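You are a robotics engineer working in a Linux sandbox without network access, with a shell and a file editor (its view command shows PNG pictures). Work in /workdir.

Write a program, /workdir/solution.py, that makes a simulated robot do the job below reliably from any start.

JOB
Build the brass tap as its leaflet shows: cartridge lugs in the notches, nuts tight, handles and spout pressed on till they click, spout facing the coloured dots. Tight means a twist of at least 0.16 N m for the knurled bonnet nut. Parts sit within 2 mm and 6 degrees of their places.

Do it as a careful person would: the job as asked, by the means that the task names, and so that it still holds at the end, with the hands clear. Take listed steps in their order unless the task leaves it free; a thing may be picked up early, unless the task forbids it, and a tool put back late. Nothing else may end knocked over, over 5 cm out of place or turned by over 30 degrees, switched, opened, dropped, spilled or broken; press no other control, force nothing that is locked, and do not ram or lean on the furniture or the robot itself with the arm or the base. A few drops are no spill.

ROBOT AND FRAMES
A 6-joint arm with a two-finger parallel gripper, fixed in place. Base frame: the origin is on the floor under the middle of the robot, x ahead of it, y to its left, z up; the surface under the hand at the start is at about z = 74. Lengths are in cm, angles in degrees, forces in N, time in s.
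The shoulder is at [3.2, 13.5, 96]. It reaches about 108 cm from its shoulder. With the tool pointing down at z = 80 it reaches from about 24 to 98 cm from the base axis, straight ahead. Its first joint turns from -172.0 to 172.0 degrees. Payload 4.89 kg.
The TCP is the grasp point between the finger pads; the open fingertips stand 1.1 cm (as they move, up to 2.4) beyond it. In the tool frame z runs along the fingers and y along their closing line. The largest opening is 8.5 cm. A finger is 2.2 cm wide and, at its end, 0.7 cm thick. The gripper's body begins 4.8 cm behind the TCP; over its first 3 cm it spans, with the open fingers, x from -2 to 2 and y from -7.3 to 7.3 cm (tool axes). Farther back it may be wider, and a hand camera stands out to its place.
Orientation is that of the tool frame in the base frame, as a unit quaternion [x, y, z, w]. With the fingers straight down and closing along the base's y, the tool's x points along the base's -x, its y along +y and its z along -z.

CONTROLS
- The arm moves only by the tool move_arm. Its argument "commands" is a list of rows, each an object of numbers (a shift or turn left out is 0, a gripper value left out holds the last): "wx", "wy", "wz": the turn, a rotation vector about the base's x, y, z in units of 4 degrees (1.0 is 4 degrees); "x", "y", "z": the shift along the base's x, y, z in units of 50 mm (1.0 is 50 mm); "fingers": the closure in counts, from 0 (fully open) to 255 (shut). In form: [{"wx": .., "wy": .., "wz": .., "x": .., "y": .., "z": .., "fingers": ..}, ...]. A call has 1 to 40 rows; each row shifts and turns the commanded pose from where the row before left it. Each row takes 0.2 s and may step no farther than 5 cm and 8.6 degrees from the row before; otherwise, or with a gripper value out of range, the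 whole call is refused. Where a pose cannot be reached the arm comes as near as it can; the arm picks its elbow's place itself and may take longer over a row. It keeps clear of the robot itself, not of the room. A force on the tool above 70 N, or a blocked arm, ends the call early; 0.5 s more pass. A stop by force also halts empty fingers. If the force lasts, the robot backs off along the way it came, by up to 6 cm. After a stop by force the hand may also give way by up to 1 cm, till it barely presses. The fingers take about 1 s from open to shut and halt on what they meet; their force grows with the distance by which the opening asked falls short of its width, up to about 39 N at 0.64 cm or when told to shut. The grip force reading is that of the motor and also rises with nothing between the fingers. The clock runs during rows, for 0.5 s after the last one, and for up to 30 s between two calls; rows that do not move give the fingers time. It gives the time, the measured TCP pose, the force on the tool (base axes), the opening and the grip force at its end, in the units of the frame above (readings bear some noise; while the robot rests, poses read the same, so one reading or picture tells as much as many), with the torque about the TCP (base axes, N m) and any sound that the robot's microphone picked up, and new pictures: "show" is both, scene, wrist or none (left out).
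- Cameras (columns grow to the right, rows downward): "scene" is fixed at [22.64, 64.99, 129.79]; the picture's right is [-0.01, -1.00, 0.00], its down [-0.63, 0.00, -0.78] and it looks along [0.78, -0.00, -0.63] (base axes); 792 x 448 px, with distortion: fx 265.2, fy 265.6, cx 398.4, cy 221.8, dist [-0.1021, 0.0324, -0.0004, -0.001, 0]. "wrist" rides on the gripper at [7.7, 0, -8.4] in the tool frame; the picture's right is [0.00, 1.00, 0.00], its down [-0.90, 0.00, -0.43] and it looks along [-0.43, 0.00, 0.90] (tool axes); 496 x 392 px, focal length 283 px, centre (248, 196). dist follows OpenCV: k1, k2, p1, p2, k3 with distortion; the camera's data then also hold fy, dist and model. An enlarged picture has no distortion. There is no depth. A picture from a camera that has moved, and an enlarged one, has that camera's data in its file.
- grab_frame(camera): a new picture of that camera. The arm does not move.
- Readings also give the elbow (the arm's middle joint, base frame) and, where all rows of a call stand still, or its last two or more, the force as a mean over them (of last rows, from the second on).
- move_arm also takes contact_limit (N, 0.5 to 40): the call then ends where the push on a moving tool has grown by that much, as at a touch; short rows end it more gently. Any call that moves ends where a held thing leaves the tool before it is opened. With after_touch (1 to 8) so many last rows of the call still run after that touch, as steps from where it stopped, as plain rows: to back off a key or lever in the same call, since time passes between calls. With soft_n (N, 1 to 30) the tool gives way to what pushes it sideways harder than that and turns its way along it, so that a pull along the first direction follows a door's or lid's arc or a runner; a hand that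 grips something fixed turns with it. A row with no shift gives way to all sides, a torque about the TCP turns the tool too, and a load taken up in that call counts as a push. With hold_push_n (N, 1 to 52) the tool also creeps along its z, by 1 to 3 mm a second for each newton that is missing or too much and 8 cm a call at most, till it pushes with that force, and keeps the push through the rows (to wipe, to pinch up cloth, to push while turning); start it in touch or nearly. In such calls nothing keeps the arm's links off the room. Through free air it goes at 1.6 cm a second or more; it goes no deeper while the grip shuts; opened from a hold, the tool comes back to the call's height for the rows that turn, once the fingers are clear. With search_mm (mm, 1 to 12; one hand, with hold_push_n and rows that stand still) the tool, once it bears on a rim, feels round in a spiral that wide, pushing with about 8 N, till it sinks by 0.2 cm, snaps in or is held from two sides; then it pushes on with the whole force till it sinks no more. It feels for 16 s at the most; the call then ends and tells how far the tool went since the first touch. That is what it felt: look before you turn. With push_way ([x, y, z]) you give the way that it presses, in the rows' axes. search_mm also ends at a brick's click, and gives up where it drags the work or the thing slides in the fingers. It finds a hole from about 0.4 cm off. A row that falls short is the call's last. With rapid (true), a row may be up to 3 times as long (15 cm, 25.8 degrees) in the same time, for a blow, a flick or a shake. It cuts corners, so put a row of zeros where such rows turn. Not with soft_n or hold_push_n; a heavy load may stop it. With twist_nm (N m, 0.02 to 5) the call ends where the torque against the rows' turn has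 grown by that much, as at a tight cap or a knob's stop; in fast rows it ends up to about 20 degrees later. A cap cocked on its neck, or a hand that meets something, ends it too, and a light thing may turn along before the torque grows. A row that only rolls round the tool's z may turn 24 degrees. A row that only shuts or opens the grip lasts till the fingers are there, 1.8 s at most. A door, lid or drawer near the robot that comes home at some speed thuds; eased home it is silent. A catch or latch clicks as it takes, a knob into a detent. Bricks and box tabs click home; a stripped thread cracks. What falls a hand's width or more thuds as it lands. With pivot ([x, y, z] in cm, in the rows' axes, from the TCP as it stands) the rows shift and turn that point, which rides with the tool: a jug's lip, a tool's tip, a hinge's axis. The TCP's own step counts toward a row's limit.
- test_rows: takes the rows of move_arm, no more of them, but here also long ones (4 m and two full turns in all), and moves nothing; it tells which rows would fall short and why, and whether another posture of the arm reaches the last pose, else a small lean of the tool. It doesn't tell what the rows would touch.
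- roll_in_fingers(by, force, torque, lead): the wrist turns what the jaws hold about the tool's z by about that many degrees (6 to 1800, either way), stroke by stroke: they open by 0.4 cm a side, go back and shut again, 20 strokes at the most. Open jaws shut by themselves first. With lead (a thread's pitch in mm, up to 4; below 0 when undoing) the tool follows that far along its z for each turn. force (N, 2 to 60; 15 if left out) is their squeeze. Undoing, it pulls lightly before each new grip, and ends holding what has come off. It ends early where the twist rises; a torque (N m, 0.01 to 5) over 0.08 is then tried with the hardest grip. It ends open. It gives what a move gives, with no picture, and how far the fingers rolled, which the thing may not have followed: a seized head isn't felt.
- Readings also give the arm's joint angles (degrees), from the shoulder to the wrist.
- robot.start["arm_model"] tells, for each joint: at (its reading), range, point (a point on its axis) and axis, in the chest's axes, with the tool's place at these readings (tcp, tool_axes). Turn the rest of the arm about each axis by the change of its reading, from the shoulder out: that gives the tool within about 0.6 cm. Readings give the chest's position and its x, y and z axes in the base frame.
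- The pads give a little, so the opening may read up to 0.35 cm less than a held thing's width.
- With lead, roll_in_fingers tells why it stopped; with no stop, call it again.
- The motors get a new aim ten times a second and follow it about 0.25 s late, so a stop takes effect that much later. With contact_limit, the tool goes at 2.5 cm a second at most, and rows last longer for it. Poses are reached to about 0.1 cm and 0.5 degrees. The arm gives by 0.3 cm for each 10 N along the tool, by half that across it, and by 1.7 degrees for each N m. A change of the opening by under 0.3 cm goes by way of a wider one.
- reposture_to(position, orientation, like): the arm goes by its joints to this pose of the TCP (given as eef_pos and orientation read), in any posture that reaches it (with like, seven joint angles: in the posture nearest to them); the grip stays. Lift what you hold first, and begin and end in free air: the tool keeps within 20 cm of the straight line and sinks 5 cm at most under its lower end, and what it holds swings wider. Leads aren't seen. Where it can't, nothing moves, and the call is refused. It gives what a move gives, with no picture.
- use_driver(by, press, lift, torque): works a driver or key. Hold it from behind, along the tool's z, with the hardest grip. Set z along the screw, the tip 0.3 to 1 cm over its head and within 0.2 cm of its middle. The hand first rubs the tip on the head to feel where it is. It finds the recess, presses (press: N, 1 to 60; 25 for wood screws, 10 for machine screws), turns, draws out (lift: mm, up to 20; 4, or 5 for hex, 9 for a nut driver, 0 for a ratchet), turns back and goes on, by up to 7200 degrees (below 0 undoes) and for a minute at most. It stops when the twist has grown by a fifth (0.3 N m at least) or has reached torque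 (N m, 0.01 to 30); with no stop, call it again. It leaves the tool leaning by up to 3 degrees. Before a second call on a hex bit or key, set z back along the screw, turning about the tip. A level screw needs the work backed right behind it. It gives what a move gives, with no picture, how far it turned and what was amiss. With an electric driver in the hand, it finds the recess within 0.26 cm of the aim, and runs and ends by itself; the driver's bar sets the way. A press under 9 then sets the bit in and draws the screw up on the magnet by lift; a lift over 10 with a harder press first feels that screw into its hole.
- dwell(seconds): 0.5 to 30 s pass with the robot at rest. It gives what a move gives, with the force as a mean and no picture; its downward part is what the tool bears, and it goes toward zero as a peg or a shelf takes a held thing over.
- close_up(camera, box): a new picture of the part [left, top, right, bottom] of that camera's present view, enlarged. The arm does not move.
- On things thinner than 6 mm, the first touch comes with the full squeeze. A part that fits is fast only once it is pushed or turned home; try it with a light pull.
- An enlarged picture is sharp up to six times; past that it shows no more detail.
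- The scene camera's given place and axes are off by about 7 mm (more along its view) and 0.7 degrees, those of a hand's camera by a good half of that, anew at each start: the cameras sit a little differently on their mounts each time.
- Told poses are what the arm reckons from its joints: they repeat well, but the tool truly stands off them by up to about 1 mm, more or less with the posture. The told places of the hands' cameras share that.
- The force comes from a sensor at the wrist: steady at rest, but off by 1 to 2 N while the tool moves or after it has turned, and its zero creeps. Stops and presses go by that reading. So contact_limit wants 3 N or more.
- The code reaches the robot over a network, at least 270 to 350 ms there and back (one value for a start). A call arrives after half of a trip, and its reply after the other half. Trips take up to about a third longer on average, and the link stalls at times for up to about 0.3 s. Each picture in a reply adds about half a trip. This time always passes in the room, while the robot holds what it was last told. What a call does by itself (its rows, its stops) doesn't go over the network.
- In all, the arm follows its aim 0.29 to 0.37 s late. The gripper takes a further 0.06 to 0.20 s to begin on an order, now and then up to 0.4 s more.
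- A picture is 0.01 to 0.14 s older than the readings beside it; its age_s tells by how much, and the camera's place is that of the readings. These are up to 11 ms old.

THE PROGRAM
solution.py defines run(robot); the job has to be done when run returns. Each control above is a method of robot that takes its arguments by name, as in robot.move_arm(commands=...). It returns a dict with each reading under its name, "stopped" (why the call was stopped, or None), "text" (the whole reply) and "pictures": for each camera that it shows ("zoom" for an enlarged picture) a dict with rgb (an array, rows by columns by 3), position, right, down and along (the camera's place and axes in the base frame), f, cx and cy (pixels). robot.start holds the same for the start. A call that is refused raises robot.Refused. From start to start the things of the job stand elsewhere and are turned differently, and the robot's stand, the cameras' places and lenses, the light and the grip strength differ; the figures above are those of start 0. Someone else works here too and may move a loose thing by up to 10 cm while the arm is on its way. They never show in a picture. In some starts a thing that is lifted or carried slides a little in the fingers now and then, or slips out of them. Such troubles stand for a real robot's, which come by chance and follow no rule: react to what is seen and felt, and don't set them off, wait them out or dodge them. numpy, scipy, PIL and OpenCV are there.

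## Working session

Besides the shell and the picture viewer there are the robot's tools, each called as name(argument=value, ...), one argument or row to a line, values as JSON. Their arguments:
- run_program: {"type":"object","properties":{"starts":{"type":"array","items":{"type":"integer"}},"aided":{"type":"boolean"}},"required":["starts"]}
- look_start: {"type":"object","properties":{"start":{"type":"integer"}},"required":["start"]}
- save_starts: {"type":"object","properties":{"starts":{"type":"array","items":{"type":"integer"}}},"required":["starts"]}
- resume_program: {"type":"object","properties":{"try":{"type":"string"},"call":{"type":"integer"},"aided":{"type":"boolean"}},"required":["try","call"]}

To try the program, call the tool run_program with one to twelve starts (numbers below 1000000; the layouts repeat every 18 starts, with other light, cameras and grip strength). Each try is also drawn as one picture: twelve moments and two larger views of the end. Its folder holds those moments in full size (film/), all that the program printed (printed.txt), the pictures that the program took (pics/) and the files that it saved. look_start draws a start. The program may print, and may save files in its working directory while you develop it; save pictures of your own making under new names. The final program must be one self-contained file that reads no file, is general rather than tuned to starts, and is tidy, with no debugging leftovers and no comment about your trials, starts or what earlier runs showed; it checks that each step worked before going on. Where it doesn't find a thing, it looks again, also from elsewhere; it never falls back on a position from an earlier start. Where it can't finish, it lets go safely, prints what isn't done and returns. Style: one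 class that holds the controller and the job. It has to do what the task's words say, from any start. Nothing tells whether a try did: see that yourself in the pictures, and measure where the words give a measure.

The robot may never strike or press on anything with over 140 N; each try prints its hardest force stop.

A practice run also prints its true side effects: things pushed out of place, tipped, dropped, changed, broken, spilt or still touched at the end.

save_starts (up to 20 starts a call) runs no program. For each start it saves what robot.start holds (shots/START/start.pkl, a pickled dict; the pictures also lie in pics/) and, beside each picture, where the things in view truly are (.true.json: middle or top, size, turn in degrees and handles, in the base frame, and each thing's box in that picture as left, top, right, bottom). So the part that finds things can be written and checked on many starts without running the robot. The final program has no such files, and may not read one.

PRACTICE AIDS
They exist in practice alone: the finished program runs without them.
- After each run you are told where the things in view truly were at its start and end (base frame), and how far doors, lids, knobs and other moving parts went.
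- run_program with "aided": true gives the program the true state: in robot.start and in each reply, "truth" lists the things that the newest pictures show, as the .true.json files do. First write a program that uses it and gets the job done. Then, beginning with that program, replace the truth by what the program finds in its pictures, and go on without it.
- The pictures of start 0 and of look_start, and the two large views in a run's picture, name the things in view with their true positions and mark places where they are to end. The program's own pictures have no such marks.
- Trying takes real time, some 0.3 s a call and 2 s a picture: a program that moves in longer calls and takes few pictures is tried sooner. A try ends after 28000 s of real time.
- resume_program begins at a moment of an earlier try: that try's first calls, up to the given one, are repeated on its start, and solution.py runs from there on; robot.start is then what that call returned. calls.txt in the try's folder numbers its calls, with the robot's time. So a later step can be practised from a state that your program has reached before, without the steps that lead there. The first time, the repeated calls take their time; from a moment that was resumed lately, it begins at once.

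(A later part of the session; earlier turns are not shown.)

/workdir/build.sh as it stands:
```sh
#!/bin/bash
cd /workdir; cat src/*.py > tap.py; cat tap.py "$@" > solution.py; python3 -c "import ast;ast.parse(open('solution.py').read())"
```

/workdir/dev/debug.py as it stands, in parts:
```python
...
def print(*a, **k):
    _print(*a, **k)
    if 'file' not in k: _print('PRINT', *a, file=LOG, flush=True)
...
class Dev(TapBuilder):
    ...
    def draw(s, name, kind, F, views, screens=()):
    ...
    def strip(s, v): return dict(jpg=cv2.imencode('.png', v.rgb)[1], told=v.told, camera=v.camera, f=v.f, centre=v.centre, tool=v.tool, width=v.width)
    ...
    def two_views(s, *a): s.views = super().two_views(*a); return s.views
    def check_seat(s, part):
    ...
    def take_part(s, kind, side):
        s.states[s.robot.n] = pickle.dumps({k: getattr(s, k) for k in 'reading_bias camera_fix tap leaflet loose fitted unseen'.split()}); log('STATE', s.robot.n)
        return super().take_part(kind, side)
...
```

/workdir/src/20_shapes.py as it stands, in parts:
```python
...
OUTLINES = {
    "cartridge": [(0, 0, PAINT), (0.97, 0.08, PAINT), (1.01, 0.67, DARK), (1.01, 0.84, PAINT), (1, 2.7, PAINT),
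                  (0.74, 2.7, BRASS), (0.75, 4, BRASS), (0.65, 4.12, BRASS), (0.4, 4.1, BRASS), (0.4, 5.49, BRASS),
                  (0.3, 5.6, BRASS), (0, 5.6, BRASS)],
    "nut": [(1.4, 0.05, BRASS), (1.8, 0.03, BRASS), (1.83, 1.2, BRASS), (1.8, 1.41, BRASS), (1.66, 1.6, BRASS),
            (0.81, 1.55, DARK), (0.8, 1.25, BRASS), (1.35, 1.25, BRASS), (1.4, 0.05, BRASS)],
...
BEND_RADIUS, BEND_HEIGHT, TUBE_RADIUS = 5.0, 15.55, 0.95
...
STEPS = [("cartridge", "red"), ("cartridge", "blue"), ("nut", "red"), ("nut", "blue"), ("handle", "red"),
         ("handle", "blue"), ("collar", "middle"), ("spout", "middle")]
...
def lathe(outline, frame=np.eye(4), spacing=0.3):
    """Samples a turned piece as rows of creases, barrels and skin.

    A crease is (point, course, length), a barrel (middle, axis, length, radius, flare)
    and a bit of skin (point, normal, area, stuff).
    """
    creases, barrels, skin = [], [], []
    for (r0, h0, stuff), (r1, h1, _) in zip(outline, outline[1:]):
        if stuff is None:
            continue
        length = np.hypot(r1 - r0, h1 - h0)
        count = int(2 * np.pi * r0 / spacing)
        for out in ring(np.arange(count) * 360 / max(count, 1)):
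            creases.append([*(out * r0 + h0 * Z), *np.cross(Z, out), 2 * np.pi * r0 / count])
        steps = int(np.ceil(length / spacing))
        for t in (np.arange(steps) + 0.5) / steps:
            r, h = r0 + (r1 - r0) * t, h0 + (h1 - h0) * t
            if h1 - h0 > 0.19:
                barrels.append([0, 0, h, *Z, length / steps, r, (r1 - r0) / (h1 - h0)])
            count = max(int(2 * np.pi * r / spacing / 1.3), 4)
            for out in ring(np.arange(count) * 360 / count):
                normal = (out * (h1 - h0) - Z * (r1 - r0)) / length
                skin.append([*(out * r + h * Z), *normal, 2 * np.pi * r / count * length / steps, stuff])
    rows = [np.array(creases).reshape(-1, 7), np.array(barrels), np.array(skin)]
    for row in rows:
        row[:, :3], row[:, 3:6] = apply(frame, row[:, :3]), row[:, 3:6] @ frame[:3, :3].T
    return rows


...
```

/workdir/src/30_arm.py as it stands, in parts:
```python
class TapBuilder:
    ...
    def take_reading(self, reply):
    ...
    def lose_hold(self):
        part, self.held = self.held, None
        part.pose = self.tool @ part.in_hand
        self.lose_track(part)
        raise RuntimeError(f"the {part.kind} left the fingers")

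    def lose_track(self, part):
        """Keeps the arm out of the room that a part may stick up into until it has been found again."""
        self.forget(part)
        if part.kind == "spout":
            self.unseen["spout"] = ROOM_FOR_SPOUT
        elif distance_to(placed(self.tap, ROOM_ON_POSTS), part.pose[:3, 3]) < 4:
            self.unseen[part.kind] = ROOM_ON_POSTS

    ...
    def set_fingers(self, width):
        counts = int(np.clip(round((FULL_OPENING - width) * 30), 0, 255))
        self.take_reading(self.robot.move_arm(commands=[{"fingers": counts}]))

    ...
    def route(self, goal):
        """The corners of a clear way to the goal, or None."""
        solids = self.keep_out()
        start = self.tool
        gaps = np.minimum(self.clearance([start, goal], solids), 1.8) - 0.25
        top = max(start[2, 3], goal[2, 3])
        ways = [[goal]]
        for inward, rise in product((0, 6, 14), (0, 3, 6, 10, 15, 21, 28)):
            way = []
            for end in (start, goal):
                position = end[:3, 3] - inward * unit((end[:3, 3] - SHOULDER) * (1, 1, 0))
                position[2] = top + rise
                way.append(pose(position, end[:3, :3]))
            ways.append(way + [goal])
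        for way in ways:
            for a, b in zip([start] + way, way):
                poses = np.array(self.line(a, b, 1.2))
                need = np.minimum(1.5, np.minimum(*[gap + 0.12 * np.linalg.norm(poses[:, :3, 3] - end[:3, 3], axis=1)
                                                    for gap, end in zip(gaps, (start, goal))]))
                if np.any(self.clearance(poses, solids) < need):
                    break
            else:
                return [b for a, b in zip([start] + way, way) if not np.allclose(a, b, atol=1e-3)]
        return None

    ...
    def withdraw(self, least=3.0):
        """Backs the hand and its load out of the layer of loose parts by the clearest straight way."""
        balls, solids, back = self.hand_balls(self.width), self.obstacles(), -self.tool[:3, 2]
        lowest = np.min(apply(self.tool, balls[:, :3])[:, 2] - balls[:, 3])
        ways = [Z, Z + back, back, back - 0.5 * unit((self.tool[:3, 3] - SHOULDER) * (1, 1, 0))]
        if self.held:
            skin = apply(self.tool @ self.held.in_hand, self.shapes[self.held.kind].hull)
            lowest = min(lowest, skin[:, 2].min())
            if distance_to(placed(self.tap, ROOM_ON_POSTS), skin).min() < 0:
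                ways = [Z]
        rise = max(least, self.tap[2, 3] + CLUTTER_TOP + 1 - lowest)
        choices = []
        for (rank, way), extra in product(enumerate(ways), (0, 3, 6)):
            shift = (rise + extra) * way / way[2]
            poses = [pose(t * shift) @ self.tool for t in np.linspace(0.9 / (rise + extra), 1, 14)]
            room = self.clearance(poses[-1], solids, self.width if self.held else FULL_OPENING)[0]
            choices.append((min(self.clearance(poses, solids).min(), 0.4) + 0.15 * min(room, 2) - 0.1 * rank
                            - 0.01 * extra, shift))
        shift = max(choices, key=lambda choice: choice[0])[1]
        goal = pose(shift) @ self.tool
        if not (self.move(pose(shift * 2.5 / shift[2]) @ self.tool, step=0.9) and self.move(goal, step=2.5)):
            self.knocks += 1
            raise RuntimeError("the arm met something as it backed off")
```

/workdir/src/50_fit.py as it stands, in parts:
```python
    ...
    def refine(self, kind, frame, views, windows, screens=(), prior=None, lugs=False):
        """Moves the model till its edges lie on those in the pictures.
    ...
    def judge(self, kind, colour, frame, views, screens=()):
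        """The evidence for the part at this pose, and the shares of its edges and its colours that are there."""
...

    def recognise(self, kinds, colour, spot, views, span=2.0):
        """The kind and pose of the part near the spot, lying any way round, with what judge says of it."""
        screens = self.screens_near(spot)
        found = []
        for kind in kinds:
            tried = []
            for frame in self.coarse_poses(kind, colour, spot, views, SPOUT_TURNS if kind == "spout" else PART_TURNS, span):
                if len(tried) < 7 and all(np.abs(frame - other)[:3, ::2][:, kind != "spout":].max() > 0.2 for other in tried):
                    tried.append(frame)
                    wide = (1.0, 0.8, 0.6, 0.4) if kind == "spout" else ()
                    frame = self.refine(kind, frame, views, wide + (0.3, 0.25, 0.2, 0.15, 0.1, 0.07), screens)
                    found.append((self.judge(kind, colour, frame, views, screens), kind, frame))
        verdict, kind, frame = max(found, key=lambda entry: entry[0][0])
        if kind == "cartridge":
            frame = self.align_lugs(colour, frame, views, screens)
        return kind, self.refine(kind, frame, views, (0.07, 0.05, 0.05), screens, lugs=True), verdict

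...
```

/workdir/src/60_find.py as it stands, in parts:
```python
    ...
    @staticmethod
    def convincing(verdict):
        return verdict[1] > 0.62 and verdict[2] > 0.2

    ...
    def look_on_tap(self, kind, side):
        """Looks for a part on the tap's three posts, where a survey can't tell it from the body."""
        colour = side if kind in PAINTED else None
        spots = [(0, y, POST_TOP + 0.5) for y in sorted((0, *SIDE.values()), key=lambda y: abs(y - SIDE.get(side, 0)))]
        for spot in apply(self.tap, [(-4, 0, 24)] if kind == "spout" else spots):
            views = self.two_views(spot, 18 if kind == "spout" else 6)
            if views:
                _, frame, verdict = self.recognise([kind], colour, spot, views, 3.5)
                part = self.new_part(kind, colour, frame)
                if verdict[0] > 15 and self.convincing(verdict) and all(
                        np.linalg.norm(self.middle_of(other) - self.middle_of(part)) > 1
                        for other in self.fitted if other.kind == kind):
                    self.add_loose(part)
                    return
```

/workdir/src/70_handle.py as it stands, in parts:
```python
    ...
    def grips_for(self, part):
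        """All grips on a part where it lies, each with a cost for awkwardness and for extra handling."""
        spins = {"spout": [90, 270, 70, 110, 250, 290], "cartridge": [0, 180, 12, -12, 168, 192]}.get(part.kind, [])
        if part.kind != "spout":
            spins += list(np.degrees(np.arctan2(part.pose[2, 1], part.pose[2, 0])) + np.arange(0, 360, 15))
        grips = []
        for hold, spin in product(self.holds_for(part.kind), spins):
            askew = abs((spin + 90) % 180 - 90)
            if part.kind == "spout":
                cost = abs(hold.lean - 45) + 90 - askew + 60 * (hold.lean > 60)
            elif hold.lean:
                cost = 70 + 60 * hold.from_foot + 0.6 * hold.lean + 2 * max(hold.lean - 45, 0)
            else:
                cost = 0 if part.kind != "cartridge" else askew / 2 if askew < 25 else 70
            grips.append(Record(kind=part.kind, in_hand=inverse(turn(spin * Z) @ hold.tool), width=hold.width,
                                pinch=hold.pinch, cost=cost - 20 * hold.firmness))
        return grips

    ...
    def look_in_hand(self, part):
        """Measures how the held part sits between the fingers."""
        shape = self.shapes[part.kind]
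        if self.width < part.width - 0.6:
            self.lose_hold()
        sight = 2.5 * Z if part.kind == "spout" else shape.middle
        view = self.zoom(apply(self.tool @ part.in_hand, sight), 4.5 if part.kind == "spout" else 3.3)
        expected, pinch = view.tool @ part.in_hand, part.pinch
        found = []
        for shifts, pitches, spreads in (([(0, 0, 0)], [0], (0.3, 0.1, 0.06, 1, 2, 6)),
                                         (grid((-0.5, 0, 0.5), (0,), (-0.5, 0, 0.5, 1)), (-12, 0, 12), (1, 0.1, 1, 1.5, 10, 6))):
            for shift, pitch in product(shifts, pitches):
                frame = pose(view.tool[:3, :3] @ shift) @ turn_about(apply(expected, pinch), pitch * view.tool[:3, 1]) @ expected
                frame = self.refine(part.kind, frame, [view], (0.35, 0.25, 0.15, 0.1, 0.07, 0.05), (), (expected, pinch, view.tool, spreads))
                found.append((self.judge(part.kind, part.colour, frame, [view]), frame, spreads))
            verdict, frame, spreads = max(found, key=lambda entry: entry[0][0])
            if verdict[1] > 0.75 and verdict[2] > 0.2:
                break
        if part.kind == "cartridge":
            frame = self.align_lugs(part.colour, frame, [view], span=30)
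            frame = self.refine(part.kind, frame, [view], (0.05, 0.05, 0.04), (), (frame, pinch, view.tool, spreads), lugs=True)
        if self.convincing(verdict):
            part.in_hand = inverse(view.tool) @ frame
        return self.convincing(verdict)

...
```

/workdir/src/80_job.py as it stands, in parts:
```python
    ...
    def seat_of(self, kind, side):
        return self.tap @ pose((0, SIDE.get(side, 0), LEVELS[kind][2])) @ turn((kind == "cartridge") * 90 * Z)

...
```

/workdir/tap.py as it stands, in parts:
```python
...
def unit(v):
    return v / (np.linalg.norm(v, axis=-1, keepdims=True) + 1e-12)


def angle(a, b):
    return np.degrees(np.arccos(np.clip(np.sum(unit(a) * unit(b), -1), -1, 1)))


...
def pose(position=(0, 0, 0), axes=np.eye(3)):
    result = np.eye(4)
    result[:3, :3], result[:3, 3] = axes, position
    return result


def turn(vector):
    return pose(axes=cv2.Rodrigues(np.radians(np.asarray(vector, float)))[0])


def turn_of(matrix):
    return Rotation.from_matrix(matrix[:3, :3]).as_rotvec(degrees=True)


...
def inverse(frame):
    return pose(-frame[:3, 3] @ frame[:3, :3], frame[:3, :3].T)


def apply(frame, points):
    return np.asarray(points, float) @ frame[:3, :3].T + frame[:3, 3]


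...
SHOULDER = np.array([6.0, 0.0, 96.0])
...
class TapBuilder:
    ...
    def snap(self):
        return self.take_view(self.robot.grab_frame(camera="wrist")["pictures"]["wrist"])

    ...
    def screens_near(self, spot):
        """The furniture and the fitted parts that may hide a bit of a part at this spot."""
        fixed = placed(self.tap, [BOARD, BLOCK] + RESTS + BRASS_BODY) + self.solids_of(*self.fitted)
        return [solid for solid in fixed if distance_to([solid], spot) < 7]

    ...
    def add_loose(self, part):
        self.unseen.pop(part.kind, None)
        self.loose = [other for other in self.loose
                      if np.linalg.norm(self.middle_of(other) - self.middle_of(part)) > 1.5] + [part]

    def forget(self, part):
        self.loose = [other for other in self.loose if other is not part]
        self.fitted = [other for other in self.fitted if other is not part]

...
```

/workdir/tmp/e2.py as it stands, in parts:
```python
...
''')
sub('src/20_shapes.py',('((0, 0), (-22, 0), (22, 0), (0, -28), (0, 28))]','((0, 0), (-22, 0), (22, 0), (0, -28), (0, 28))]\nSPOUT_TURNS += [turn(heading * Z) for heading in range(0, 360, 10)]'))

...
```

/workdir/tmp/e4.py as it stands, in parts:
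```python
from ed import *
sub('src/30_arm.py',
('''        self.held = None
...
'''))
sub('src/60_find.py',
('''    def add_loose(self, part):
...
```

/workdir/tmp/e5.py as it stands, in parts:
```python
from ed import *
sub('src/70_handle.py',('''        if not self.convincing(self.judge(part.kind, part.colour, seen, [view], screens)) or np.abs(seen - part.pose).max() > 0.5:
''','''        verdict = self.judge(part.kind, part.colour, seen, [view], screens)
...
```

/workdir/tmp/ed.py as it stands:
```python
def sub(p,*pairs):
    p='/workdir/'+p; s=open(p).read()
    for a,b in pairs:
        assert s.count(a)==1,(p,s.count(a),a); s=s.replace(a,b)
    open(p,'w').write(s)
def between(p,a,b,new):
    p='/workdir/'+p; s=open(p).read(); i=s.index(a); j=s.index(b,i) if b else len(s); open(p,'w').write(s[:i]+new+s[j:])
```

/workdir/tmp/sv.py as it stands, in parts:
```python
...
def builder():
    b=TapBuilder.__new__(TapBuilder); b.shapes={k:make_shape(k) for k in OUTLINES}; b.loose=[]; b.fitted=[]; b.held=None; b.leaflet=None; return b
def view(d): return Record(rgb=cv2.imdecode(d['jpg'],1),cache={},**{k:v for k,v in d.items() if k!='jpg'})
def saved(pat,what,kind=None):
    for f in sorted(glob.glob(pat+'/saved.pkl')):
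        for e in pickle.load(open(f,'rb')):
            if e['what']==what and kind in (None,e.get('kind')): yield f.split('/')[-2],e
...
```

```bash
cd /workdir && cat src/80_job.py src/90_run.py dev/debug.py; cat tmp/sum.py tmp/sv.py tmp/ed.py
```

```text
    # ------------------------------------------------------------------ the assembly

    def seat_of(self, kind, side):
        return self.tap @ pose((0, SIDE.get(side, 0), LEVELS[kind][2])) @ turn((kind == "cartridge") * 90 * Z)

    def foot_level(self, part):
        return (self.tool @ part.in_hand)[2, 3] - self.tap[2, 3]

    def ways_to_seat(self, part, side):
        """The part's final poses for which the hand has room, best first."""
        spins = {"cartridge": (0, 180), "spout": (0,)}.get(part.kind, range(0, 360, 15))
        seats = np.array([self.seat_of(part.kind, side) @ turn(spin * Z) for spin in spins])
        tools = seats @ inverse(part.in_hand)
        solids = [solid for solid in self.obstacles() if distance_to([solid], seats[0, :3, 3]) > 2.6]
        gaps = np.min([self.clearance(pose(rise * Z) @ tools, solids, part.width + 1.6, False) for rise in (0, 3, 6)], 0)
        costs = np.abs(self.roll_of(tools)) / 60 - np.minimum(gaps, 2)
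        return [seats[i] for i in np.argsort(costs) if gaps[i] > 0.3]

    def lower_onto_tap(self, part, side):
        """Takes the held part over its place and lowers it until it rests there."""
        meets, rests, home = LEVELS[part.kind]

        def tool_for(level):
            return pose((level - home) * Z) @ seat @ inverse(part.in_hand)

        for seat in self.ways_to_seat(part, side)[:4]:
            if self.travel(tool_for(meets + 2.5)):
                break
        else:
            raise RuntimeError(f"there is no clear way to the place of the {part.kind}")
        if not self.look_in_hand(part) or not self.fit_to_mount(part):
            raise RuntimeError(f"the {part.kind} has shifted in the fingers")
        self.clicked = False
        self.move(tool_for(meets + 0.6), step=0.7)
        self.move(tool_for(home - 0.4), step=0.14, contact_limit=5)
        for _ in range(3):
            if self.foot_level(part) < rests + 0.22 or self.clicked:
                return
            self.take_reading(self.robot.move_arm(commands=[{}] * 10, hold_push_n=11, search_mm=4, push_way=[0, 0, -1]))
        if self.foot_level(part) > rests + 0.22 and not self.clicked:
            raise RuntimeError(f"the {part.kind} does not go down to its place")

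    def drop_lugs(self, part):
        """Turns the cartridge to and fro under a light push until its lugs sink into the notches."""
        turned = 0
        for goal in (0, 4, 8, -4, -8, -12, -16, 12, 16, 0):
            if self.foot_level(part) < LEVELS["cartridge"][2] + 0.14:
                return
            steps = max(abs(goal - turned) // 2, 1)
            self.send([(0 * Z, (goal - turned) / steps * Z)] * steps + [(0 * Z, 0 * Z)] * 3, hold_push_n=5)
            turned = goal
        raise RuntimeError("the cartridge's lugs don't find the notches")

    def click_home(self, part):
        """Presses a handle or the spout on, harder each time, until it clicks."""
        for force in (6, 10, 16):
            if not self.clicked:
                self.move(pose(-0.8 * Z) @ self.tool, step=0.06, contact_limit=force)
        if not self.clicked:
            raise RuntimeError(f"the {part.kind} doesn't click")

    def screw_down(self, part):
        """Grips the nut anew, square to its thread, and turns it; returns whether it came tight."""
        self.release(part, 1.0)
        square = turn_about(self.tool[:3, 3], swing(self.tool[:3, 2], -Z)) @ self.tool
        square[:2, 3] = self.seat_of("nut", part.side)[:2, 3]
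        self.move(pose(0.6 * Z) @ square)
        self.move(square)
        for _ in range(4):
            self.take_reading(self.robot.roll_in_fingers(by=1440, force=20, torque=NUT_TORQUE, lead=NUT_PITCH_MM))
            if self.reply["stopped"]:
                break
        tight = "torque asked for" in (self.reply["stopped"] or "")
        part.pose = self.seat_of("nut", part.side)
        self.withdraw(6.0)
        return tight

    def mount(self, part, side):
        """Puts the held part in its place and lets go; returns whether it was made fast as it should be."""
        self.lower_onto_tap(part, side)
        part.side = side
        if part.kind == "nut":
            return self.screw_down(part)
        if part.kind == "cartridge":
            self.drop_lugs(part)
        if part.kind in CLICKING:
            self.click_home(part)
        self.let_go(part)
        return self.clicked or part.kind not in CLICKING

    def check_seat(self, part):
        """Measures a part on the tap from two sides; it counts as fitted only if it sits in its place."""
        seat, shape = self.seat_of(part.kind, part.side), self.shapes[part.kind]
        big = part.kind == "spout"
        views = self.two_views(apply(seat, shape.height * 0.65 * Z - big * BEND_RADIUS * X), 13 if big else 3.8)
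        self.forget(part)
        screens = self.screens_near(seat[:3, 3])
        windows = (0.5, 0.35, 0.25) * big + (0.15, 0.1, 0.07, 0.05)
        frames = [self.refine(part.kind, pose(rise * Z) @ part.pose, views, windows, screens) for rise in (0, 0.3, 0.6)]
        verdict, part.pose = max(((self.judge(part.kind, part.colour, frame, views, screens), frame) for frame in frames),
                                 key=lambda entry: entry[0][0])
        if not self.convincing(verdict):
            self.lose_track(part)
            raise RuntimeError(f"the {part.kind} is not to be seen in its place")
        error = inverse(seat) @ part.pose
        error[2, 3] = max(error[2, 3], 0)
        turned = np.linalg.norm(turn_of(error)) if big else angle(error[:3, 2], Z)
        if np.linalg.norm(error[:3, 3]) > 0.2 or turned > 4:
            self.add_loose(part)
            raise RuntimeError(f"the {part.kind} doesn't sit in its place")
        self.fitted.append(part)

    def take_part(self, kind, side):
        """Finds a part and gets it into the hand in a grip that suits its place, putting it down to change grips."""
        for _ in range(4):
            self.look_for_parts([apply(inverse(self.tap), self.tool[:3, 3])[:2]])
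            if not self.matching(kind, side):
                raise LookupError(f"the {kind} is nowhere to be seen")
            part = min(self.matching(kind, side), key=lambda part: (not part.side, angle(part.pose[:3, 2], Z)))
            self.pick_up(part)
            if self.fit_to_mount(part):
                return part
            self.put_down(part)
        raise RuntimeError(f"no grip on the {kind} suits its place")

    def fit_part(self, kind, side):
        """One try at a step of the leaflet."""
        part = self.take_part(kind, side)
        if not self.mount(part, side):
            raise RuntimeError(f"the {kind} isn't fast")
        self.check_seat(part)

    def steps_left(self):
        done = [(part.kind, part.side) for part in self.fitted]
        return [(kind, side) for kind, side in STEPS if (kind, side) not in done]

    def recover(self):
        """After a setback: gets the hand out of the way, empty and open, and finds the tap anew if it is in doubt."""
        part = self.held
        self.withdraw(6.0 if part else 3.0)
        if part:
            part.side = None
            self.look_in_hand(part)
            self.put_down(part)
        self.set_fingers(FULL_OPENING)
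        if (part or self.knocks) and not self.calibrate() and self.knocks:
            raise LookupError("the tap body is no longer where it was")

    def assemble(self):
        """Works through the leaflet, trying a step again after a setback, and checks the handles once more at the end."""
        setbacks, troubled = dict.fromkeys(STEPS, 0), False
        while self.steps_left() and setbacks[self.steps_left()[0]] < TRIES_PER_STEP and self.knocks < 2:
            step = self.steps_left()[0]
            try:
                if troubled:
                    self.recover()
                troubled = False
                self.fit_part(*step)
                if not self.steps_left():
                    for part in [part for part in self.fitted if part.kind == "handle"]:
                        self.check_seat(part)
            except (RuntimeError, self.robot.Refused) as trouble:
                print(f"Setback: {trouble}.")
                setbacks[step] += 1
                troubled = True

    def leave(self):
        """Sets down whatever is still in the hand and takes the hand well clear of the tap."""
        part = self.held
        try:
            self.withdraw()
            if part:
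                self.put_down(part)
        finally:
            if self.held:
                self.move(pose((self.tap[2, 3] - self.tool[2, 3]) * Z) @ self.tool, step=0.3, contact_limit=5)
                self.let_go(part)
        self.set_fingers(FULL_OPENING)
        any(self.travel(self.tool_at(apply(self.tap, spot), -Z, 0)) for spot in RESTING_SPOTS)

    def start_up(self):
        if not any(self.find_tap() and self.calibrate() for _ in range(3)):
            self.tap = None
            raise LookupError("the tap body is nowhere to be seen")
        self.look_for_parts(STATIONS)

    def build(self):
        for stage in (self.start_up, self.assemble, self.leave):
            try:
                stage()
            except (RuntimeError, LookupError, self.robot.Refused) as trouble:
                print(f"Stopped: {trouble}.")
                if self.tap is None:
                    break
        left = [f"{side} {kind}" for kind, side in self.steps_left()]
        print("Not done: " + ", ".join(left) if left else "The tap is built.")


def run(robot):
    TapBuilder(robot).build()


import pickle, time, traceback
LOG = open('log.txt', 'w')
def log(*a): print(*a, file=LOG, flush=True)
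def r2(a, n=2): return np.round(np.asarray(a, float), n).tolist()
_print = print
def print(*a, **k):
    _print(*a, **k)
    if 'file' not in k: _print('PRINT', *a, file=LOG, flush=True)
LIMIT = 800
class Spy:
    def __init__(s, robot): s.r = robot; s.start = robot.start; s.Refused = robot.Refused; s.truth = robot.start.get('truth'); s.n = 0; s.keys = set(robot.start)
    def __getattr__(s, n):
        def f(**k):
            assert s.n < LIMIT, 'too many calls'
            r = getattr(s.r, n)(**k); s.n += 1
            if r.get('truth') and r['pictures']: s.truth = r['truth']
            if 'time_s' not in r: log('  %d %s' % (s.n, n), k.get('box', '')); return r
            extra = [l[:70] for l in r['text'].splitlines() if l.startswith(('heard', 'stopped', 'the tool went', 'fingers rolled', 'note', 'row'))]
            log('  %d %s t%.0f' % (s.n, n, r['time_s']), {a: b for a, b in k.items() if a != 'commands'}, len(k.get('commands', [])), r2(r['eef_pos']), 'F', r2(r['ft_force'], 1), 'T', r2(r['torque']), 'w', r['width'], extra or '')
            return r
        return f
class Dev(TapBuilder):
    saved = []
    def draw(s, name, kind, F, views, screens=()):
        ims = []
        for v in views:
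            im = v.rgb.copy(); e = s.edges_of(s.shapes[kind], F, v, list(screens), True)
            if len(e):
                px, n, L, sc = s.across_edges(v, e)
                for p, nn, l, q in zip(px, n, L, sc):
                    t = nn[::-1] * (1, -1) * l * q * .25
                    cv2.line(im, tuple(np.round((p - t) * 16).astype(int)), tuple(np.round((p + t) * 16).astype(int)), (0, 255, 0), 1, cv2.LINE_AA, 4)
            ims.append(im)
        if ims: cv2.imwrite('v%03d_%s_%s.jpg' % (s.robot.n, name, kind), np.hstack(ims)[..., ::-1])
    def strip(s, v): return dict(jpg=cv2.imencode('.png', v.rgb)[1], told=v.told, camera=v.camera, f=v.f, centre=v.centre, tool=v.tool, width=v.width)
    def zoom(s, *a): s.last = super().zoom(*a); return s.last
    def true_of(s, kind, F):
        c = apply(F, s.shapes[kind].middle); ts = [t for t in s.robot.truth or [] if kind in t['name'] and (kind != 'spout' or 'collar' not in t['name'])]
        return min(ts, key=lambda t: np.linalg.norm(c - t['centre'])) if ts else None
    def look_in_hand(s, part):
        before = part.in_hand.copy(); ok = super().look_in_hand(part); v = s.last; F = v.tool @ part.in_hand; t = s.true_of(part.kind, F)
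        s.saved.append(dict(what='hand', kind=part.kind, colour=part.colour, before=before, after=part.in_hand.copy(), view=s.strip(v), truth=t, tap=s.tap, n=s.robot.n))
        s.draw('hand', part.kind, F, [v])
        log('HAND', part.kind, ok, r2(s.judge(part.kind, part.colour, F, [v])), 'shift', r2((part.in_hand - before)[:3, 3]), 'turn', r2(turn_of(part.in_hand @ inverse(before)), 1), 'vs truth', t and (r2(apply(F, s.shapes[part.kind].middle) - t['centre']), t['tilt'], t['yaw'], r2(np.degrees(np.arctan2(F[1, 0], F[0, 0])), 1)))
        return ok
    def two_views(s, *a): s.views = super().two_views(*a); return s.views
    def check_seat(s, part):
        log('CHECK_SEAT', part.kind); before = part.pose.copy()
        try: super().check_seat(part)
        finally:
            keep = s.fitted; s.fitted = [p for p in keep if p is not part]; seat = s.seat_of(part.kind, part.side); screens = s.screens_near(seat[:3, 3]); s.fitted = keep
            views = s.views; error = inverse(seat) @ part.pose; t = s.true_of(part.kind, part.pose)
            s.draw('seat', part.kind, part.pose, views, screens)
            s.saved.append(dict(what='seat', kind=part.kind, colour=part.colour, side=part.side, before=before, pose=part.pose.copy(), views=[s.strip(v) for v in views], screens=screens, truth=t, tap=s.tap, n=s.robot.n))
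            log('SEAT', part.kind, r2(error[:3, 3]), 'tilt', r2(angle(error[:3, 2], Z), 1), 'yaw', r2(np.degrees(np.arctan2(error[1, 0], error[0, 0])), 1), len(views), r2(s.judge(part.kind, part.colour, part.pose, views, screens)), t and (t['yaw'], t['tilt'], t['foot_top_z'][0]))
    states = {}
    def take_part(s, kind, side):
        s.states[s.robot.n] = pickle.dumps({k: getattr(s, k) for k in 'reading_bias camera_fix tap leaflet loose fitted unseen'.split()}); log('STATE', s.robot.n)
        return super().take_part(kind, side)
    def identify(s, spot, views, big):
        p = super().identify(spot, views, big)
        log('IDENT', r2(apply(inverse(s.tap), spot), 1), len(views), p and (p.kind, p.colour, r2(angle(p.pose[:3, 2], Z), 1)))
        if p is None: s.saved.append(dict(what='unknown', spot=spot, views=[s.strip(v) for v in views], tap=s.tap, n=s.robot.n))
        return p
def traced(name):
    inner = getattr(Dev, name)
    def f(s, *a, **k):
        log(name.upper(), *[getattr(x, 'kind', x) if not isinstance(x, np.ndarray) else r2(x, 1) for x in a])
        r = inner(s, *a, **k)
        if name in ('lower_onto_tap', 'drop_lugs'): log('LEVEL', r2(s.foot_level(a[0])), 'off', r2(apply(inverse(s.tap), (s.tool @ a[0].in_hand)[:3, 3])[:2]))
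        return r
    setattr(Dev, name, f)
for name in 'survey inspect pick_up put_down lower_onto_tap drop_lugs screw_down let_go fit_part recover look_on_tap calibrate leave'.split(): traced(name)
def run(robot):
    b = Dev(Spy(robot)); t0 = time.process_time()
    try: b.build()
    except Exception: traceback.print_exc(limit=-3)
    pickle.dump(b.saved, open('saved.pkl', 'wb')); pickle.dump(b.states, open('states.pkl', 'wb')); log('cpu', time.process_time() - t0)
import sys,glob,re,ast
for d in sorted(sum([glob.glob('/workdir/runs/%s*'%a) for a in sys.argv[1:]],[])):
    out=[];ctx='';worst=[0,0,1];fm=0
    for l in open(d+'/log.txt'):
        if l.startswith('FIT_PART'): ctx=l.split()[1][:4]+l.split()[2][0]; out.append('|'+ctx)
        elif l.startswith('PRINT'): out.append('<'+l[6:].strip().replace('Setback: ','')+'>')
        elif l.startswith(('PUT_DOWN','LOOK_ON','SURVEY')): out.append(l[:3].lower())
        elif l.startswith('HAND') and l.split()[2]=='False': out.append('HAND?')
        elif l.startswith('IDENT') and l.strip().endswith('3 None'): out.append('id?')
        elif l.startswith('SEAT'):
            m=re.match(r'SEAT \w+ (\[.*?\]) tilt (\S+) yaw (\S+) (\d) (\[.*?\])',l); e=ast.literal_eval(m[1]); v=ast.literal_eval(m[5])
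            worst=[max(worst[0],(e[0]**2+e[1]**2+max(e[2],0)**2)**.5),max(worst[1],float(m[2])),min(worst[2],v[1])]
            if 'spout' in l: out.append('yaw'+m[3])
        elif l.startswith('  '):
            h=re.search(r'heard: ([^\'"]*)',l)
            if h and h[1]!='snap': out.append(h[1].upper()+'@'+l.split()[0])
            if 'search_mm' in l: out.append('s')
            elif 'hold_push' in l: out.append('tw')
            f=re.search(r'F (\[.*?\])',l)
            if f:
                F=sum(x*x for x in ast.literal_eval(f[1]))**.5
                if F>18 and 'hold_push' not in l: out.append('F%d@%s'%(F,l.split()[0]))
            n=l.split()[0]
    print(d.split('/')[-1],n,'calls; seat worst %.2f cm %.1f deg edge %.2f:'%tuple(worst),' '.join(out))
import sys,pickle,glob,cv2,numpy as np
sys.path.insert(0,'/workdir')
from tap import *
def builder():
    b=TapBuilder.__new__(TapBuilder); b.shapes={k:make_shape(k) for k in OUTLINES}; b.loose=[]; b.fitted=[]; b.held=None; b.leaflet=None; return b
def view(d): return Record(rgb=cv2.imdecode(d['jpg'],1),cache={},**{k:v for k,v in d.items() if k!='jpg'})
def saved(pat,what,kind=None):
    for f in sorted(glob.glob(pat+'/saved.pkl')):
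        for e in pickle.load(open(f,'rb')):
            if e['what']==what and kind in (None,e.get('kind')): yield f.split('/')[-2],e
def draw(b,kind,F,v,screens=()):
    im=v.rgb.copy(); e=b.edges_of(b.shapes[kind],F,v,list(screens),True)
    if len(e):
        px,n,L,sc=b.across_edges(v,e)
        for p,nn,l,q in zip(px,n,L,sc):
            t=nn[::-1]*(1,-1)*l*q*.25
            cv2.line(im,tuple(np.round((p-t)*16).astype(int)),tuple(np.round((p+t)*16).astype(int)),(0,255,0),1,cv2.LINE_AA,4)
    return im[...,::-1]
def yaw(F): return np.degrees(np.arctan2(F[1,0],F[0,0]))
def sub(p,*pairs):
    p='/workdir/'+p; s=open(p).read()
    for a,b in pairs:
        assert s.count(a)==1,(p,s.count(a),a); s=s.replace(a,b)
    open(p,'w').write(s)
def between(p,a,b,new):
    p='/workdir/'+p; s=open(p).read(); i=s.index(a); j=s.index(b,i) if b else len(s); open(p,'w').write(s[:i]+new+s[j:])
```

```bash
cd /workdir && python3 tmp/sum.py 023 && ls runs/ && grep -n -B12 -A25 "left the fingers" runs/023_start0/log.txt | cut -c1-260 | head -90
```

```text
023_start0 424 calls; seat worst 0.08 cm 0.9 deg edge 0.62: sur |cartr s |cartb |nutr s |nutb <the nut left the fingers.> <the arm met something as it backed off.> |nutb sur put put |handr |handb |collm <the collar is not to be seen in its place.> |collm loo sur sur sur sur loo <Stopped: the collar is nowhere to be seen.> <Not done: middle collar, middle spout>
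023_start11 336 calls; seat worst 0.20 cm 0.7 deg edge 0.00: sur |cartr |cartb s |nutr |nutb s |handr put |handb s |collm s |spoum s yaw-0.3 <the spout is not to be seen in its place.> |spoum loo POP@301 s yaw-2.5 <The tap is built.>
023_start12 325 calls; seat worst 0.11 cm 1.2 deg edge 0.74: sur |cartr |cartb s |nutr |nutb |handr <the fingers did not close on the handle as planned.> |handr sur |handb put |collm |spoum s yaw3.2 <The tap is built.>
023_start5 310 calls; seat worst 0.11 cm 1.7 deg edge 0.00: sur |cartr |cartb |nutr |nutb s |handr |handb |collm |spoum yaw0.3 <the spout is not to be seen in its place.> |spoum loo POP@275 s yaw2.4 <The tap is built.>
023_start7 295 calls; seat worst 0.11 cm 0.6 deg edge 0.74: sur |cartr |cartb s |nutr |nutb <the nut is no longer where it was seen.> |nutb sur |handr |handb |collm |spoum yaw-0.0 <The tap is built.>
002_start1
003_start13
004_start13
005_start13
006_start13
007_start13
008_start13
009_start13
010_start13
011_start13
012_start13
013_start13
014_start13
015_start13
016_start13
017_start18
017_start31
018_start19
018_start20
018_start21
018_start22
018_start23
018_start26
018_start28
018_start29
019_start24
019_start25
019_start27
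019_start30
019_start32
019_start33
019_start34
019_start35
020_start1
020_start3
021_start1
021_start3
022_start10
022_start13
022_start15
022_start2
022_start4
022_start8
023_start0
023_start11
023_start12
023_start5
023_start7
197-STATE 142
198-PICK_UP nut
199-  143 move_arm t386 {} 12 [65.37, 40.51, 90.64] F [0.0, 0.0, 0.7] T [0.0, -0.01, -0.02] w 8.52 
200-  144 move_arm t387 {} 2 [65.48, 40.51, 84.02] F [-0.6, 0.5, 0.2] T [-0.07, -0.11, -0.02] w 8.52 
201-  145 move_arm t389 {} 1 [65.48, 40.5, 84.0] F [-0.6, 0.3, 0.3] T [-0.03, -0.08, -0.01] w 6.52 
202-  146 close_up [157, 132, 332, 270]
203-  147 move_arm t391 {} 1 [65.48, 40.5, 84.0] F [-0.7, 0.3, -0.1] T [-0.04, -0.11, -0.02] w 5.64 
204-  148 move_arm t392 {} 1 [65.4, 40.54, 82.33] F [-0.1, 0.1, 0.3] T [-0.02, -0.02, -0.04] w 5.64 
205-  149 move_arm t396 {'contact_limit': 6} 11 [65.4, 40.53, 77.65] F [0.4, -0.1, 0.5] T [0.01, 0.06, 0.0] w 5.64 
206-  150 move_arm t398 {} 1 [65.4, 40.53, 77.67] F [0.3, -0.3, 0.4] T [0.07, 0.04, 0.0] w 3.52 
207-  151 move_arm t399 {} 3 [65.42, 40.52, 80.12] F [-0.2, -0.2, -0.9] T [0.04, -0.05, -0.01] w 3.52 
208-  152 move_arm t401 {} 2 [65.37, 40.53, 85.01] F [-0.1, -0.3, -0.1] T [0.05, -0.01, -0.02] w 1.96 
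209:PRINT Setback: the nut left the fingers.
210-RECOVER
211-  153 move_arm t402 {} 3 [65.36, 40.53, 85.0] F [0.1, -0.6, 0.1] T [0.08, 0.02, -0.01] w 0.0 ['stopped in row 1: the held thing left the tool; the commanded pose is ']
212-PRINT Setback: the arm met something as it backed off.
213-RECOVER
214-  154 move_arm t404 {} 3 [65.35, 40.54, 87.45] F [-0.2, -1.0, -0.2] T [0.16, -0.05, -0.01] w 0.0 
215-  155 move_arm t405 {} 1 [65.35, 40.51, 88.01] F [0.4, -0.2, -0.3] T [0.02, 0.05, -0.02] w 0.0 
216-  156 move_arm t407 {} 1 [65.35, 40.52, 88.0] F [0.2, -0.6, -0.5] T [0.07, 0.04, -0.02] w 8.52 
217-CALIBRATE
218-  157 move_arm t410 {} 6 [53.31, 27.14, 90.61] F [-0.4, -0.2, -0.4] T [0.03, -0.05, -0.03] w 8.52 
219-  158 close_up [298, 158, 389, 230]
220-  159 close_up [100, 159, 192, 232]
221-  160 move_arm t413 {} 3 [56.5, 30.04, 91.26] F [-0.6, -0.1, 0.6] T [0.06, -0.11, -0.01] w 8.52 
222-  161 close_up [299, 159, 386, 228]
223-  162 close_up [109, 159, 197, 228]
224-  163 move_arm t417 {} 11 [54.46, 27.37, 92.45] F [2.5, -0.7, 0.9] T [0.11, 0.37, 0.1] w 8.52 
225-  164 close_up [229, 69, 321, 141]
226-  165 close_up [188, 242, 272, 309]
227-  166 move_arm t421 {} 9 [53.75, 25.49, 91.31] F [5.7, -0.7, 1.4] T [0.03, 0.83, 0.46] w 8.52 
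228-  167 close_up [126, 106, 214, 176]
229-  168 close_up [273, 225, 359, 293]
230-  169 move_arm t427 {} 19 [48.23, 22.28, 95.27] F [-0.9, 0.4, -0.9] T [-0.03, -0.15, -0.06] w 8.52 
231-  170 close_up [277, 159, 361, 226]
232-  171 close_up [127, 162, 211, 228]
233-  172 move_arm t432 {} 11 [53.85, 27.96, 92.52] F [-3.5, -1.0, -0.7] T [0.13, -0.54, -0.04] w 8.52 
234-  173 close_up [224, 243, 308, 310]
```

```bash
cd /workdir && cat > tmp/e1.py <<'EOF'
from ed import *
sub('src/30_arm.py',
('''        self.lose_track(part)
        raise RuntimeError(f"the {part.kind} left the fingers")''','''        self.lose_track(part)
        self.set_fingers(part.width + 1)
        raise RuntimeError(f"the {part.kind} left the fingers")'''),
('''        ways = [[goal]]
        for inward, rise in product((0, 6, 14), (0, 3, 6, 10, 15, 21, 28)):
            way = []
            for end in (start, goal):
                position = end[:3, 3] - inward * unit((end[:3, 3] - SHOULDER) * (1, 1, 0))
                position[2] = top + rise
                way.append(pose(position, end[:3, :3]))
            ways.append(way + [goal])
''','''        ways = [[goal]]
        for back, inward, rise in product((0, 7), (0, 6, 14), (0, 3, 6, 10, 15, 21, 28)):
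            way = [start @ pose(-back * Z)]
            for end in (way[0], goal):
                position = end[:3, 3] - inward * unit((end[:3, 3] - SHOULDER) * (1, 1, 0))
                position[2] = max(way[0][2, 3], goal[2, 3]) + rise
                way.append(pose(position, end[:3, :3]))
            ways.append(way + [goal])
'''),
('''        top = max(start[2, 3], goal[2, 3])
''',''),
('''product(enumerate(ways), (0, 3, 6)):''','''product(enumerate(ways), (0, 3, 6, 9)):'''),
)
sub('src/20_shapes.py',
('''    for (r0, h0, stuff), (r1, h1, _) in zip(outline, outline[1:]):
        if stuff is None:
            continue
        length = np.hypot(r1 - r0, h1 - h0)
        count = int(2 * np.pi * r0 / spacing)
''','''    for before, (r0, h0, stuff), (r1, h1, _) in zip(outline[:1] + outline, outline, outline[1:]):
        if stuff is None:
            continue
        length = np.hypot(r1 - r0, h1 - h0)
        coming, going = np.array([r0 - before[0], h0 - before[1]]), np.array([r1 - r0, h1 - h0])
        faint = before[2] == stuff and min(np.linalg.norm(coming), length) > 0.6 and angle(coming, going) < 25
        count = 0 if faint else int(2 * np.pi * r0 / spacing)
'''))
sub('src/50_fit.py',
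('''    def recognise(self''','''    def align_outlet(self, frame, view):
        """Turns the spout about its riser till its outlet lies on that in the picture."""
        spins = np.arange(-20, 20.1, 0.5)
        scores = [self.judge("spout", None, frame @ turn(spin * Z), [view])[0] - 0.05 * abs(spin) for spin in spins]
        return frame @ turn(spins[np.argmax(scores)] * Z)

    def recognise(self'''))
sub('src/60_find.py',
('''    def convincing(verdict):
        return verdict[1] > 0.62 and verdict[2] > 0.2''','''    def convincing(verdict, on_tap=False):
        """Whether a verdict shows the part; against the tap's own brass fewer of its edges stand out."""
        return verdict[1] > (0.52 if on_tap else 0.62) and verdict[2] > 0.2'''),
('verdict[0] > 15 and self.convincing(verdict) and','verdict[0] > 15 and self.convincing(verdict, on_tap=True) and'))
sub('src/70_handle.py',
('''        if self.width < part.width - 0.6:
            self.lose_hold()
''','''        if self.width < part.width - 0.6:
            self.take_reading(self.robot.dwell(seconds=1.5))
            if self.width < 0.3:
                self.lose_hold()
'''),
('''        if self.convincing(verdict):
            part.in_hand''','''        if part.kind == "spout":
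            frame = self.align_outlet(frame, self.snap())
        if self.convincing(verdict):
            part.in_hand'''))
sub('src/80_job.py',
('''        views = self.two_views(apply(seat, shape.height * 0.65 * Z - big * BEND_RADIUS * X), 13 if big else 3.8)
''','''        views = self.two_views(apply(seat, shape.height * 0.65 * Z - big * BEND_RADIUS * X), 13 if big else 3.8)
        if not views:
            raise RuntimeError(f"the camera can't get a view of the {part.kind}")
'''),
('''        if not self.convincing(verdict):
            self.lose_track(part)''','''        if not self.convincing(verdict, on_tap=True):
            self.lose_track(part)'''),
('turned > 4:','turned > 5:'),
('''dict.fromkeys(STEPS, 0), False''','''dict.fromkeys(STEPS, 0), self.knocks > 0'''))
sub('dev/debug.py',
('''    def true_of(''','''    def snap(s): s.full = super().snap(); return s.full
    def true_of('''),
('''        s.draw('hand', part.kind, F, [v])''','''        s.draw('hand', part.kind, F, [v] + [s.full] * (part.kind == 'spout'))
        if part.kind == 'spout': s.saved[-1]['full'] = s.strip(s.full)'''))
EOF
cd tmp && python3 e1.py && cd .. && ./build.sh dev/debug.py && cat > tmp/c1.py <<'EOF'
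from sv import *
b=builder()
for k in OUTLINES: print(k,len(b.shapes[k].creases))
for name,e in list(saved('runs/022*','seat','collar'))+list(saved('runs/023*','seat','collar')):
    vs=[view(v) for v in e['views']]; b.tap=e['tap']
    fr=[b.refine('collar',pose(r*Z)@e['before'],vs,(0.15,0.1,0.07,0.05),e['screens']) for r in (0,.3,.6)]
    v,F=max(((b.judge('collar',None,f,vs,e['screens']),f) for f in fr),key=lambda x:x[0][0])
    err=inverse(b.seat_of('collar','middle'))@F
    print(name,np.round(v,2),np.round(err[:3,3],2),round(angle(err[:3,2],Z),1))
# absent collar: use the views of the blue cartridge check etc. at the middle post is out of picture, so skip
EOF
export OMP_NUM_THREADS=1 OPENBLAS_NUM_THREADS=1; python3 tmp/c1.py
```

```text
cartridge 147
nut 235
handle 260
collar 149
spout 184
022_start10 [35.69  0.79  0.97] [-0.03 -0.02 -0.  ] 0.4
022_start13 [39.56  0.89  0.95] [-0.05  0.   -0.09] 0.5
022_start15 [36.04  0.81  0.96] [-0.02 -0.04 -0.07] 0.5
022_start2 [37.95  0.85  0.95] [-0.03  0.02 -0.01] 0.6
022_start4 [35.83  0.79  0.97] [ 0.06  0.05 -0.13] 0.3
022_start8 [36.34  0.82  0.96] [-0.    0.06 -0.02] 0.2
023_start0 [32.43  0.73  0.98] [-0.03  0.04  0.08] 0.5
023_start11 [38.08  0.85  0.98] [-0.08 -0.01 -0.11] 0.4
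023_start12 [38.66  0.87  0.96] [-0.03  0.04 -0.05] 0.6
023_start5 [39.61  0.89  0.95] [-0.04  0.02 -0.04] 0.7
023_start7 [37.45  0.83  0.98] [-0.03  0.02 -0.12] 0.8
```

```bash
cd /workdir && cat > tmp/e2.py <<'EOF'
from ed import *
between('src/80_job.py','    def check_seat(self','    def take_part(','''    def check_seat(self, part):
        """Measures a part on the tap from two sides; it counts as fitted only if it sits in its place."""
        seat, shape = self.seat_of(part.kind, part.side), self.shapes[part.kind]
        big = part.kind == "spout"
        views = self.two_views(apply(seat, shape.height * 0.65 * Z - big * BEND_RADIUS * X), 13 if big else 3.8)
        self.forget(part)
        screens = self.screens_near(seat[:3, 3])
        windows = (0.5, 0.35, 0.25) * big + (0.15, 0.1, 0.07, 0.05)
        frames = [self.refine(part.kind, pose(rise * Z) @ part.pose, views, windows, screens) for rise in (0, 0.3, 0.6)]
        verdict, part.pose = max(((self.judge(part.kind, part.colour, frame, views, screens), frame) for frame in frames),
                                 key=lambda entry: entry[0][0])
        if views and not self.convincing(verdict, on_tap=True):
            self.lose_track(part)
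            raise RuntimeError(f"the {part.kind} is not to be seen in its place")
        error = inverse(seat) @ part.pose
        error[2, 3] = max(error[2, 3], 0)
        turned = np.linalg.norm(turn_of(error)) if big else angle(error[:3, 2], Z)
        if np.linalg.norm(error[:3, 3]) > 0.2 or turned > 5:
            self.add_loose(part)
            raise RuntimeError(f"the {part.kind} doesn't sit in its place")
        self.fitted.append(part)

''')
EOF
cd tmp && python3 e2.py && cd .. && ./build.sh dev/debug.py
```

```text
(no output)
```

run_program(
  starts=[6,9,14,16,17],
  aided=true,
)

```text
start 6: the program ran to its end; ended at 751 s after 286 calls; force stops 0; side effects: none; picture: runs/024_start6/film.png
truly, at the start (base frame, cm): red valve cartridge middle [74.2, 40.4, 78.0], turned -88.0 degrees; blue valve cartridge middle [76.7, 16.4, 78.0], turned -83.0 degrees; spout collar middle [77.4, -24.0, 76.2], turned 41.0 degrees; knurled bonnet nut middle [70.7, 21.7, 76.0], turned 4.0 degrees; red tap handle middle [76.7, 45.8, 76.7], turned 36.0 degrees; knurled bonnet nut middle [86.7, 37.5, 74.8], turned -135.0 degrees; blue tap handle middle [58.3, 46.0, 76.7], turned 93.0 degrees; brass spout middle [63.7, -15.5, 77.3], turned 99.0 degrees
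truly, at the end (base frame, cm): spout collar middle [61.9, 11.5, 82.1], turned 116.0 degrees; knurled bonnet nut middle [61.9, 19.0, 83.4], turned 16.0 degrees; red tap handle middle [61.9, 19.0, 86.0], turned 18.0 degrees; knurled bonnet nut middle [61.9, 4.0, 83.4], turned -147.0 degrees; blue tap handle middle [61.9, 4.1, 86.0], turned 54.0 degrees; brass spout middle [57.2, 11.5, 92.3], turned -90.0 degrees; tap body middle [61.9, 11.5, 79.7], turned -90.0 degrees
The tap is built.

start 9: the program ran to its end; ended at 755 s after 300 calls; force stops 0; side effects: none; picture: runs/024_start9/film.png
truly, at the start (base frame, cm): red valve cartridge middle [82.4, 21.5, 78.0], turned 76.0 degrees; blue valve cartridge middle [60.2, 31.3, 78.0], turned -74.0 degrees; spout collar middle [83.9, -22.3, 76.2], turned 48.0 degrees; knurled bonnet nut middle [84.7, 26.7, 76.0], turned -65.0 degrees; red tap handle middle [68.2, 27.6, 76.7], turned 31.0 degrees; knurled bonnet nut middle [60.2, 41.2, 76.0], turned -59.0 degrees; blue tap handle middle [82.7, 12.4, 76.7], turned -33.0 degrees; brass spout middle [68.7, -20.4, 77.3], turned 99.0 degrees; tap body middle [66.9, 6.5, 79.7], turned -90.0 degrees
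truly, at the end (base frame, cm): spout collar middle [66.9, 6.5, 82.1], turned 17.0 degrees; knurled bonnet nut middle [66.9, -1.0, 83.4], turned -93.0 degrees; red tap handle middle [66.9, 14.0, 86.0], turned 16.0 degrees; knurled bonnet nut middle [66.9, 14.0, 83.4], turned -82.0 degrees; blue tap handle middle [66.9, -0.9, 86.0], turned -51.0 degrees; brass spout middle [62.2, 6.5, 92.3], turned -90.0 degrees; tap body middle [66.9, 6.5, 79.7], turned -90.0 degrees
Setback: the nut is no longer where it was seen.
The tap is built.

start 14: the program ran to its end; ended at 1245 s after 501 calls; force stops 0; side effects: none; picture: runs/024_start14/film.png
truly, at the start (base frame, cm): red valve cartridge middle [70.4, 16.5, 78.0], turned -139.0 degrees; blue valve cartridge middle [79.7, 26.1, 78.0], turned 125.0 degrees; spout collar middle [75.5, 6.3, 76.2], turned 148.0 degrees; knurled bonnet nut middle [53.8, 45.6, 76.0], turned -89.0 degrees; red tap handle middle [51.3, 33.7, 76.2], turned 103.0 degrees; knurled bonnet nut middle [56.8, 39.2, 76.0], turned -81.0 degrees; blue tap handle middle [75.0, 32.6, 76.7], turned 116.0 degrees; brass spout middle [63.7, -15.4, 77.3], turned 98.0 degrees; tap body middle [61.9, 11.5, 79.7], turned -90.0 degrees; grey parts board middle [67.9, 11.5, 75.2], turned -90.0 degrees; tap leaflet middle [96.2, 3.7, 87.3], turned -92.0 degrees
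truly, at the end (base frame, cm): spout collar middle [61.9, 11.5, 82.1], turned -164.0 degrees; knurled bonnet nut middle [61.9, 19.0, 83.4], turned -138.0 degrees; red tap handle middle [61.9, 19.1, 86.0], turned 86.0 degrees; knurled bonnet nut middle [61.9, 4.0, 83.4], turned -136.0 degrees; blue tap handle middle [61.9, 4.1, 86.0], turned 90.0 degrees; brass spout middle [57.1, 11.6, 92.3], turned -90.0 degrees; tap body middle [61.9, 11.5, 79.7], turned -90.0 degrees
Setback: the nut is no longer where it was seen.
The tap is built.

start 16: the program ran to its end; ended at 695 s after 288 calls; force stops 0; side effects: none; picture: runs/024_start16/film.png
truly, at the start (base frame, cm): red valve cartridge middle [80.8, 33.1, 76.8], turned -31.0 degrees; blue valve cartridge middle [69.3, 18.7, 78.0], turned 22.0 degrees; spout collar middle [74.5, -15.3, 76.2], turned -102.0 degrees; knurled bonnet nut middle [60.3, 30.2, 76.0], turned 44.0 degrees; red tap handle middle [48.4, 28.0, 76.7], turned -81.0 degrees; knurled bonnet nut middle [58.8, 38.4, 76.0], turned -164.0 degrees; blue tap handle middle [70.8, 13.5, 76.7], turned 109.0 degrees; brass spout middle [58.7, -20.4, 77.3], turned 98.0 degrees; tap body middle [56.9, 6.5, 79.7], turned -90.0 degrees; grey parts board middle [62.9, 6.5, 75.2], turned -90.0 degrees
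truly, at the end (base frame, cm): spout collar middle [56.9, 6.5, 82.1], turned -132.0 degrees; knurled bonnet nut middle [56.9, 14.0, 83.4], turned 45.0 degrees; red tap handle middle [56.9, 14.1, 86.0], turned -105.0 degrees; knurled bonnet nut middle [56.9, -1.0, 83.4], turned 154.0 degrees; blue tap handle middle [56.9, -1.0, 86.0], turned 101.0 degrees; brass spout middle [52.2, 6.4, 92.3], turned -88.0 degrees; tap body middle [56.9, 6.5, 79.7], turned -90.0 degrees
The tap is built.

start 17: the program ran to its end; ended at 876 s after 345 calls; force stops 0; side effects: none; picture: runs/024_start17/film.png
truly, at the start (base frame, cm): red valve cartridge middle [36.3, 83.2, 76.8], turned -123.0 degrees; blue valve cartridge middle [44.2, 65.8, 78.0], turned -76.0 degrees; spout collar middle [70.6, 40.4, 76.2], turned -144.0 degrees; knurled bonnet nut middle [58.7, 48.9, 76.0], turned 134.0 degrees; red tap handle middle [55.3, 56.6, 76.7], turned 31.0 degrees; knurled bonnet nut middle [30.4, 86.3, 75.4], turned -178.0 degrees; blue tap handle middle [23.8, 75.6, 76.7], turned 136.0 degrees; brass spout middle [63.0, 27.0, 77.3], turned 146.0 degrees; tap body middle [42.7, 44.8, 79.7], turned -45.0 degrees
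truly, at the end (base frame, cm): spout collar middle [42.7, 44.8, 82.1], turned -170.0 degrees; knurled bonnet nut middle [37.4, 50.2, 83.4], turned 148.0 degrees; red tap handle middle [37.4, 50.2, 86.0], turned 29.0 degrees; knurled bonnet nut middle [48.0, 39.6, 83.4], turned 142.0 degrees; blue tap handle middle [48.0, 39.6, 86.0], turned 70.0 degrees; brass spout middle [39.4, 41.4, 92.3], turned -44.0 degrees; tap body middle [42.7, 44.9, 79.7], turned -45.0 degrees
Setback: the fingers did not close on the nut as planned.
Setback: the spout is no longer where it was seen.
The tap is built.
```

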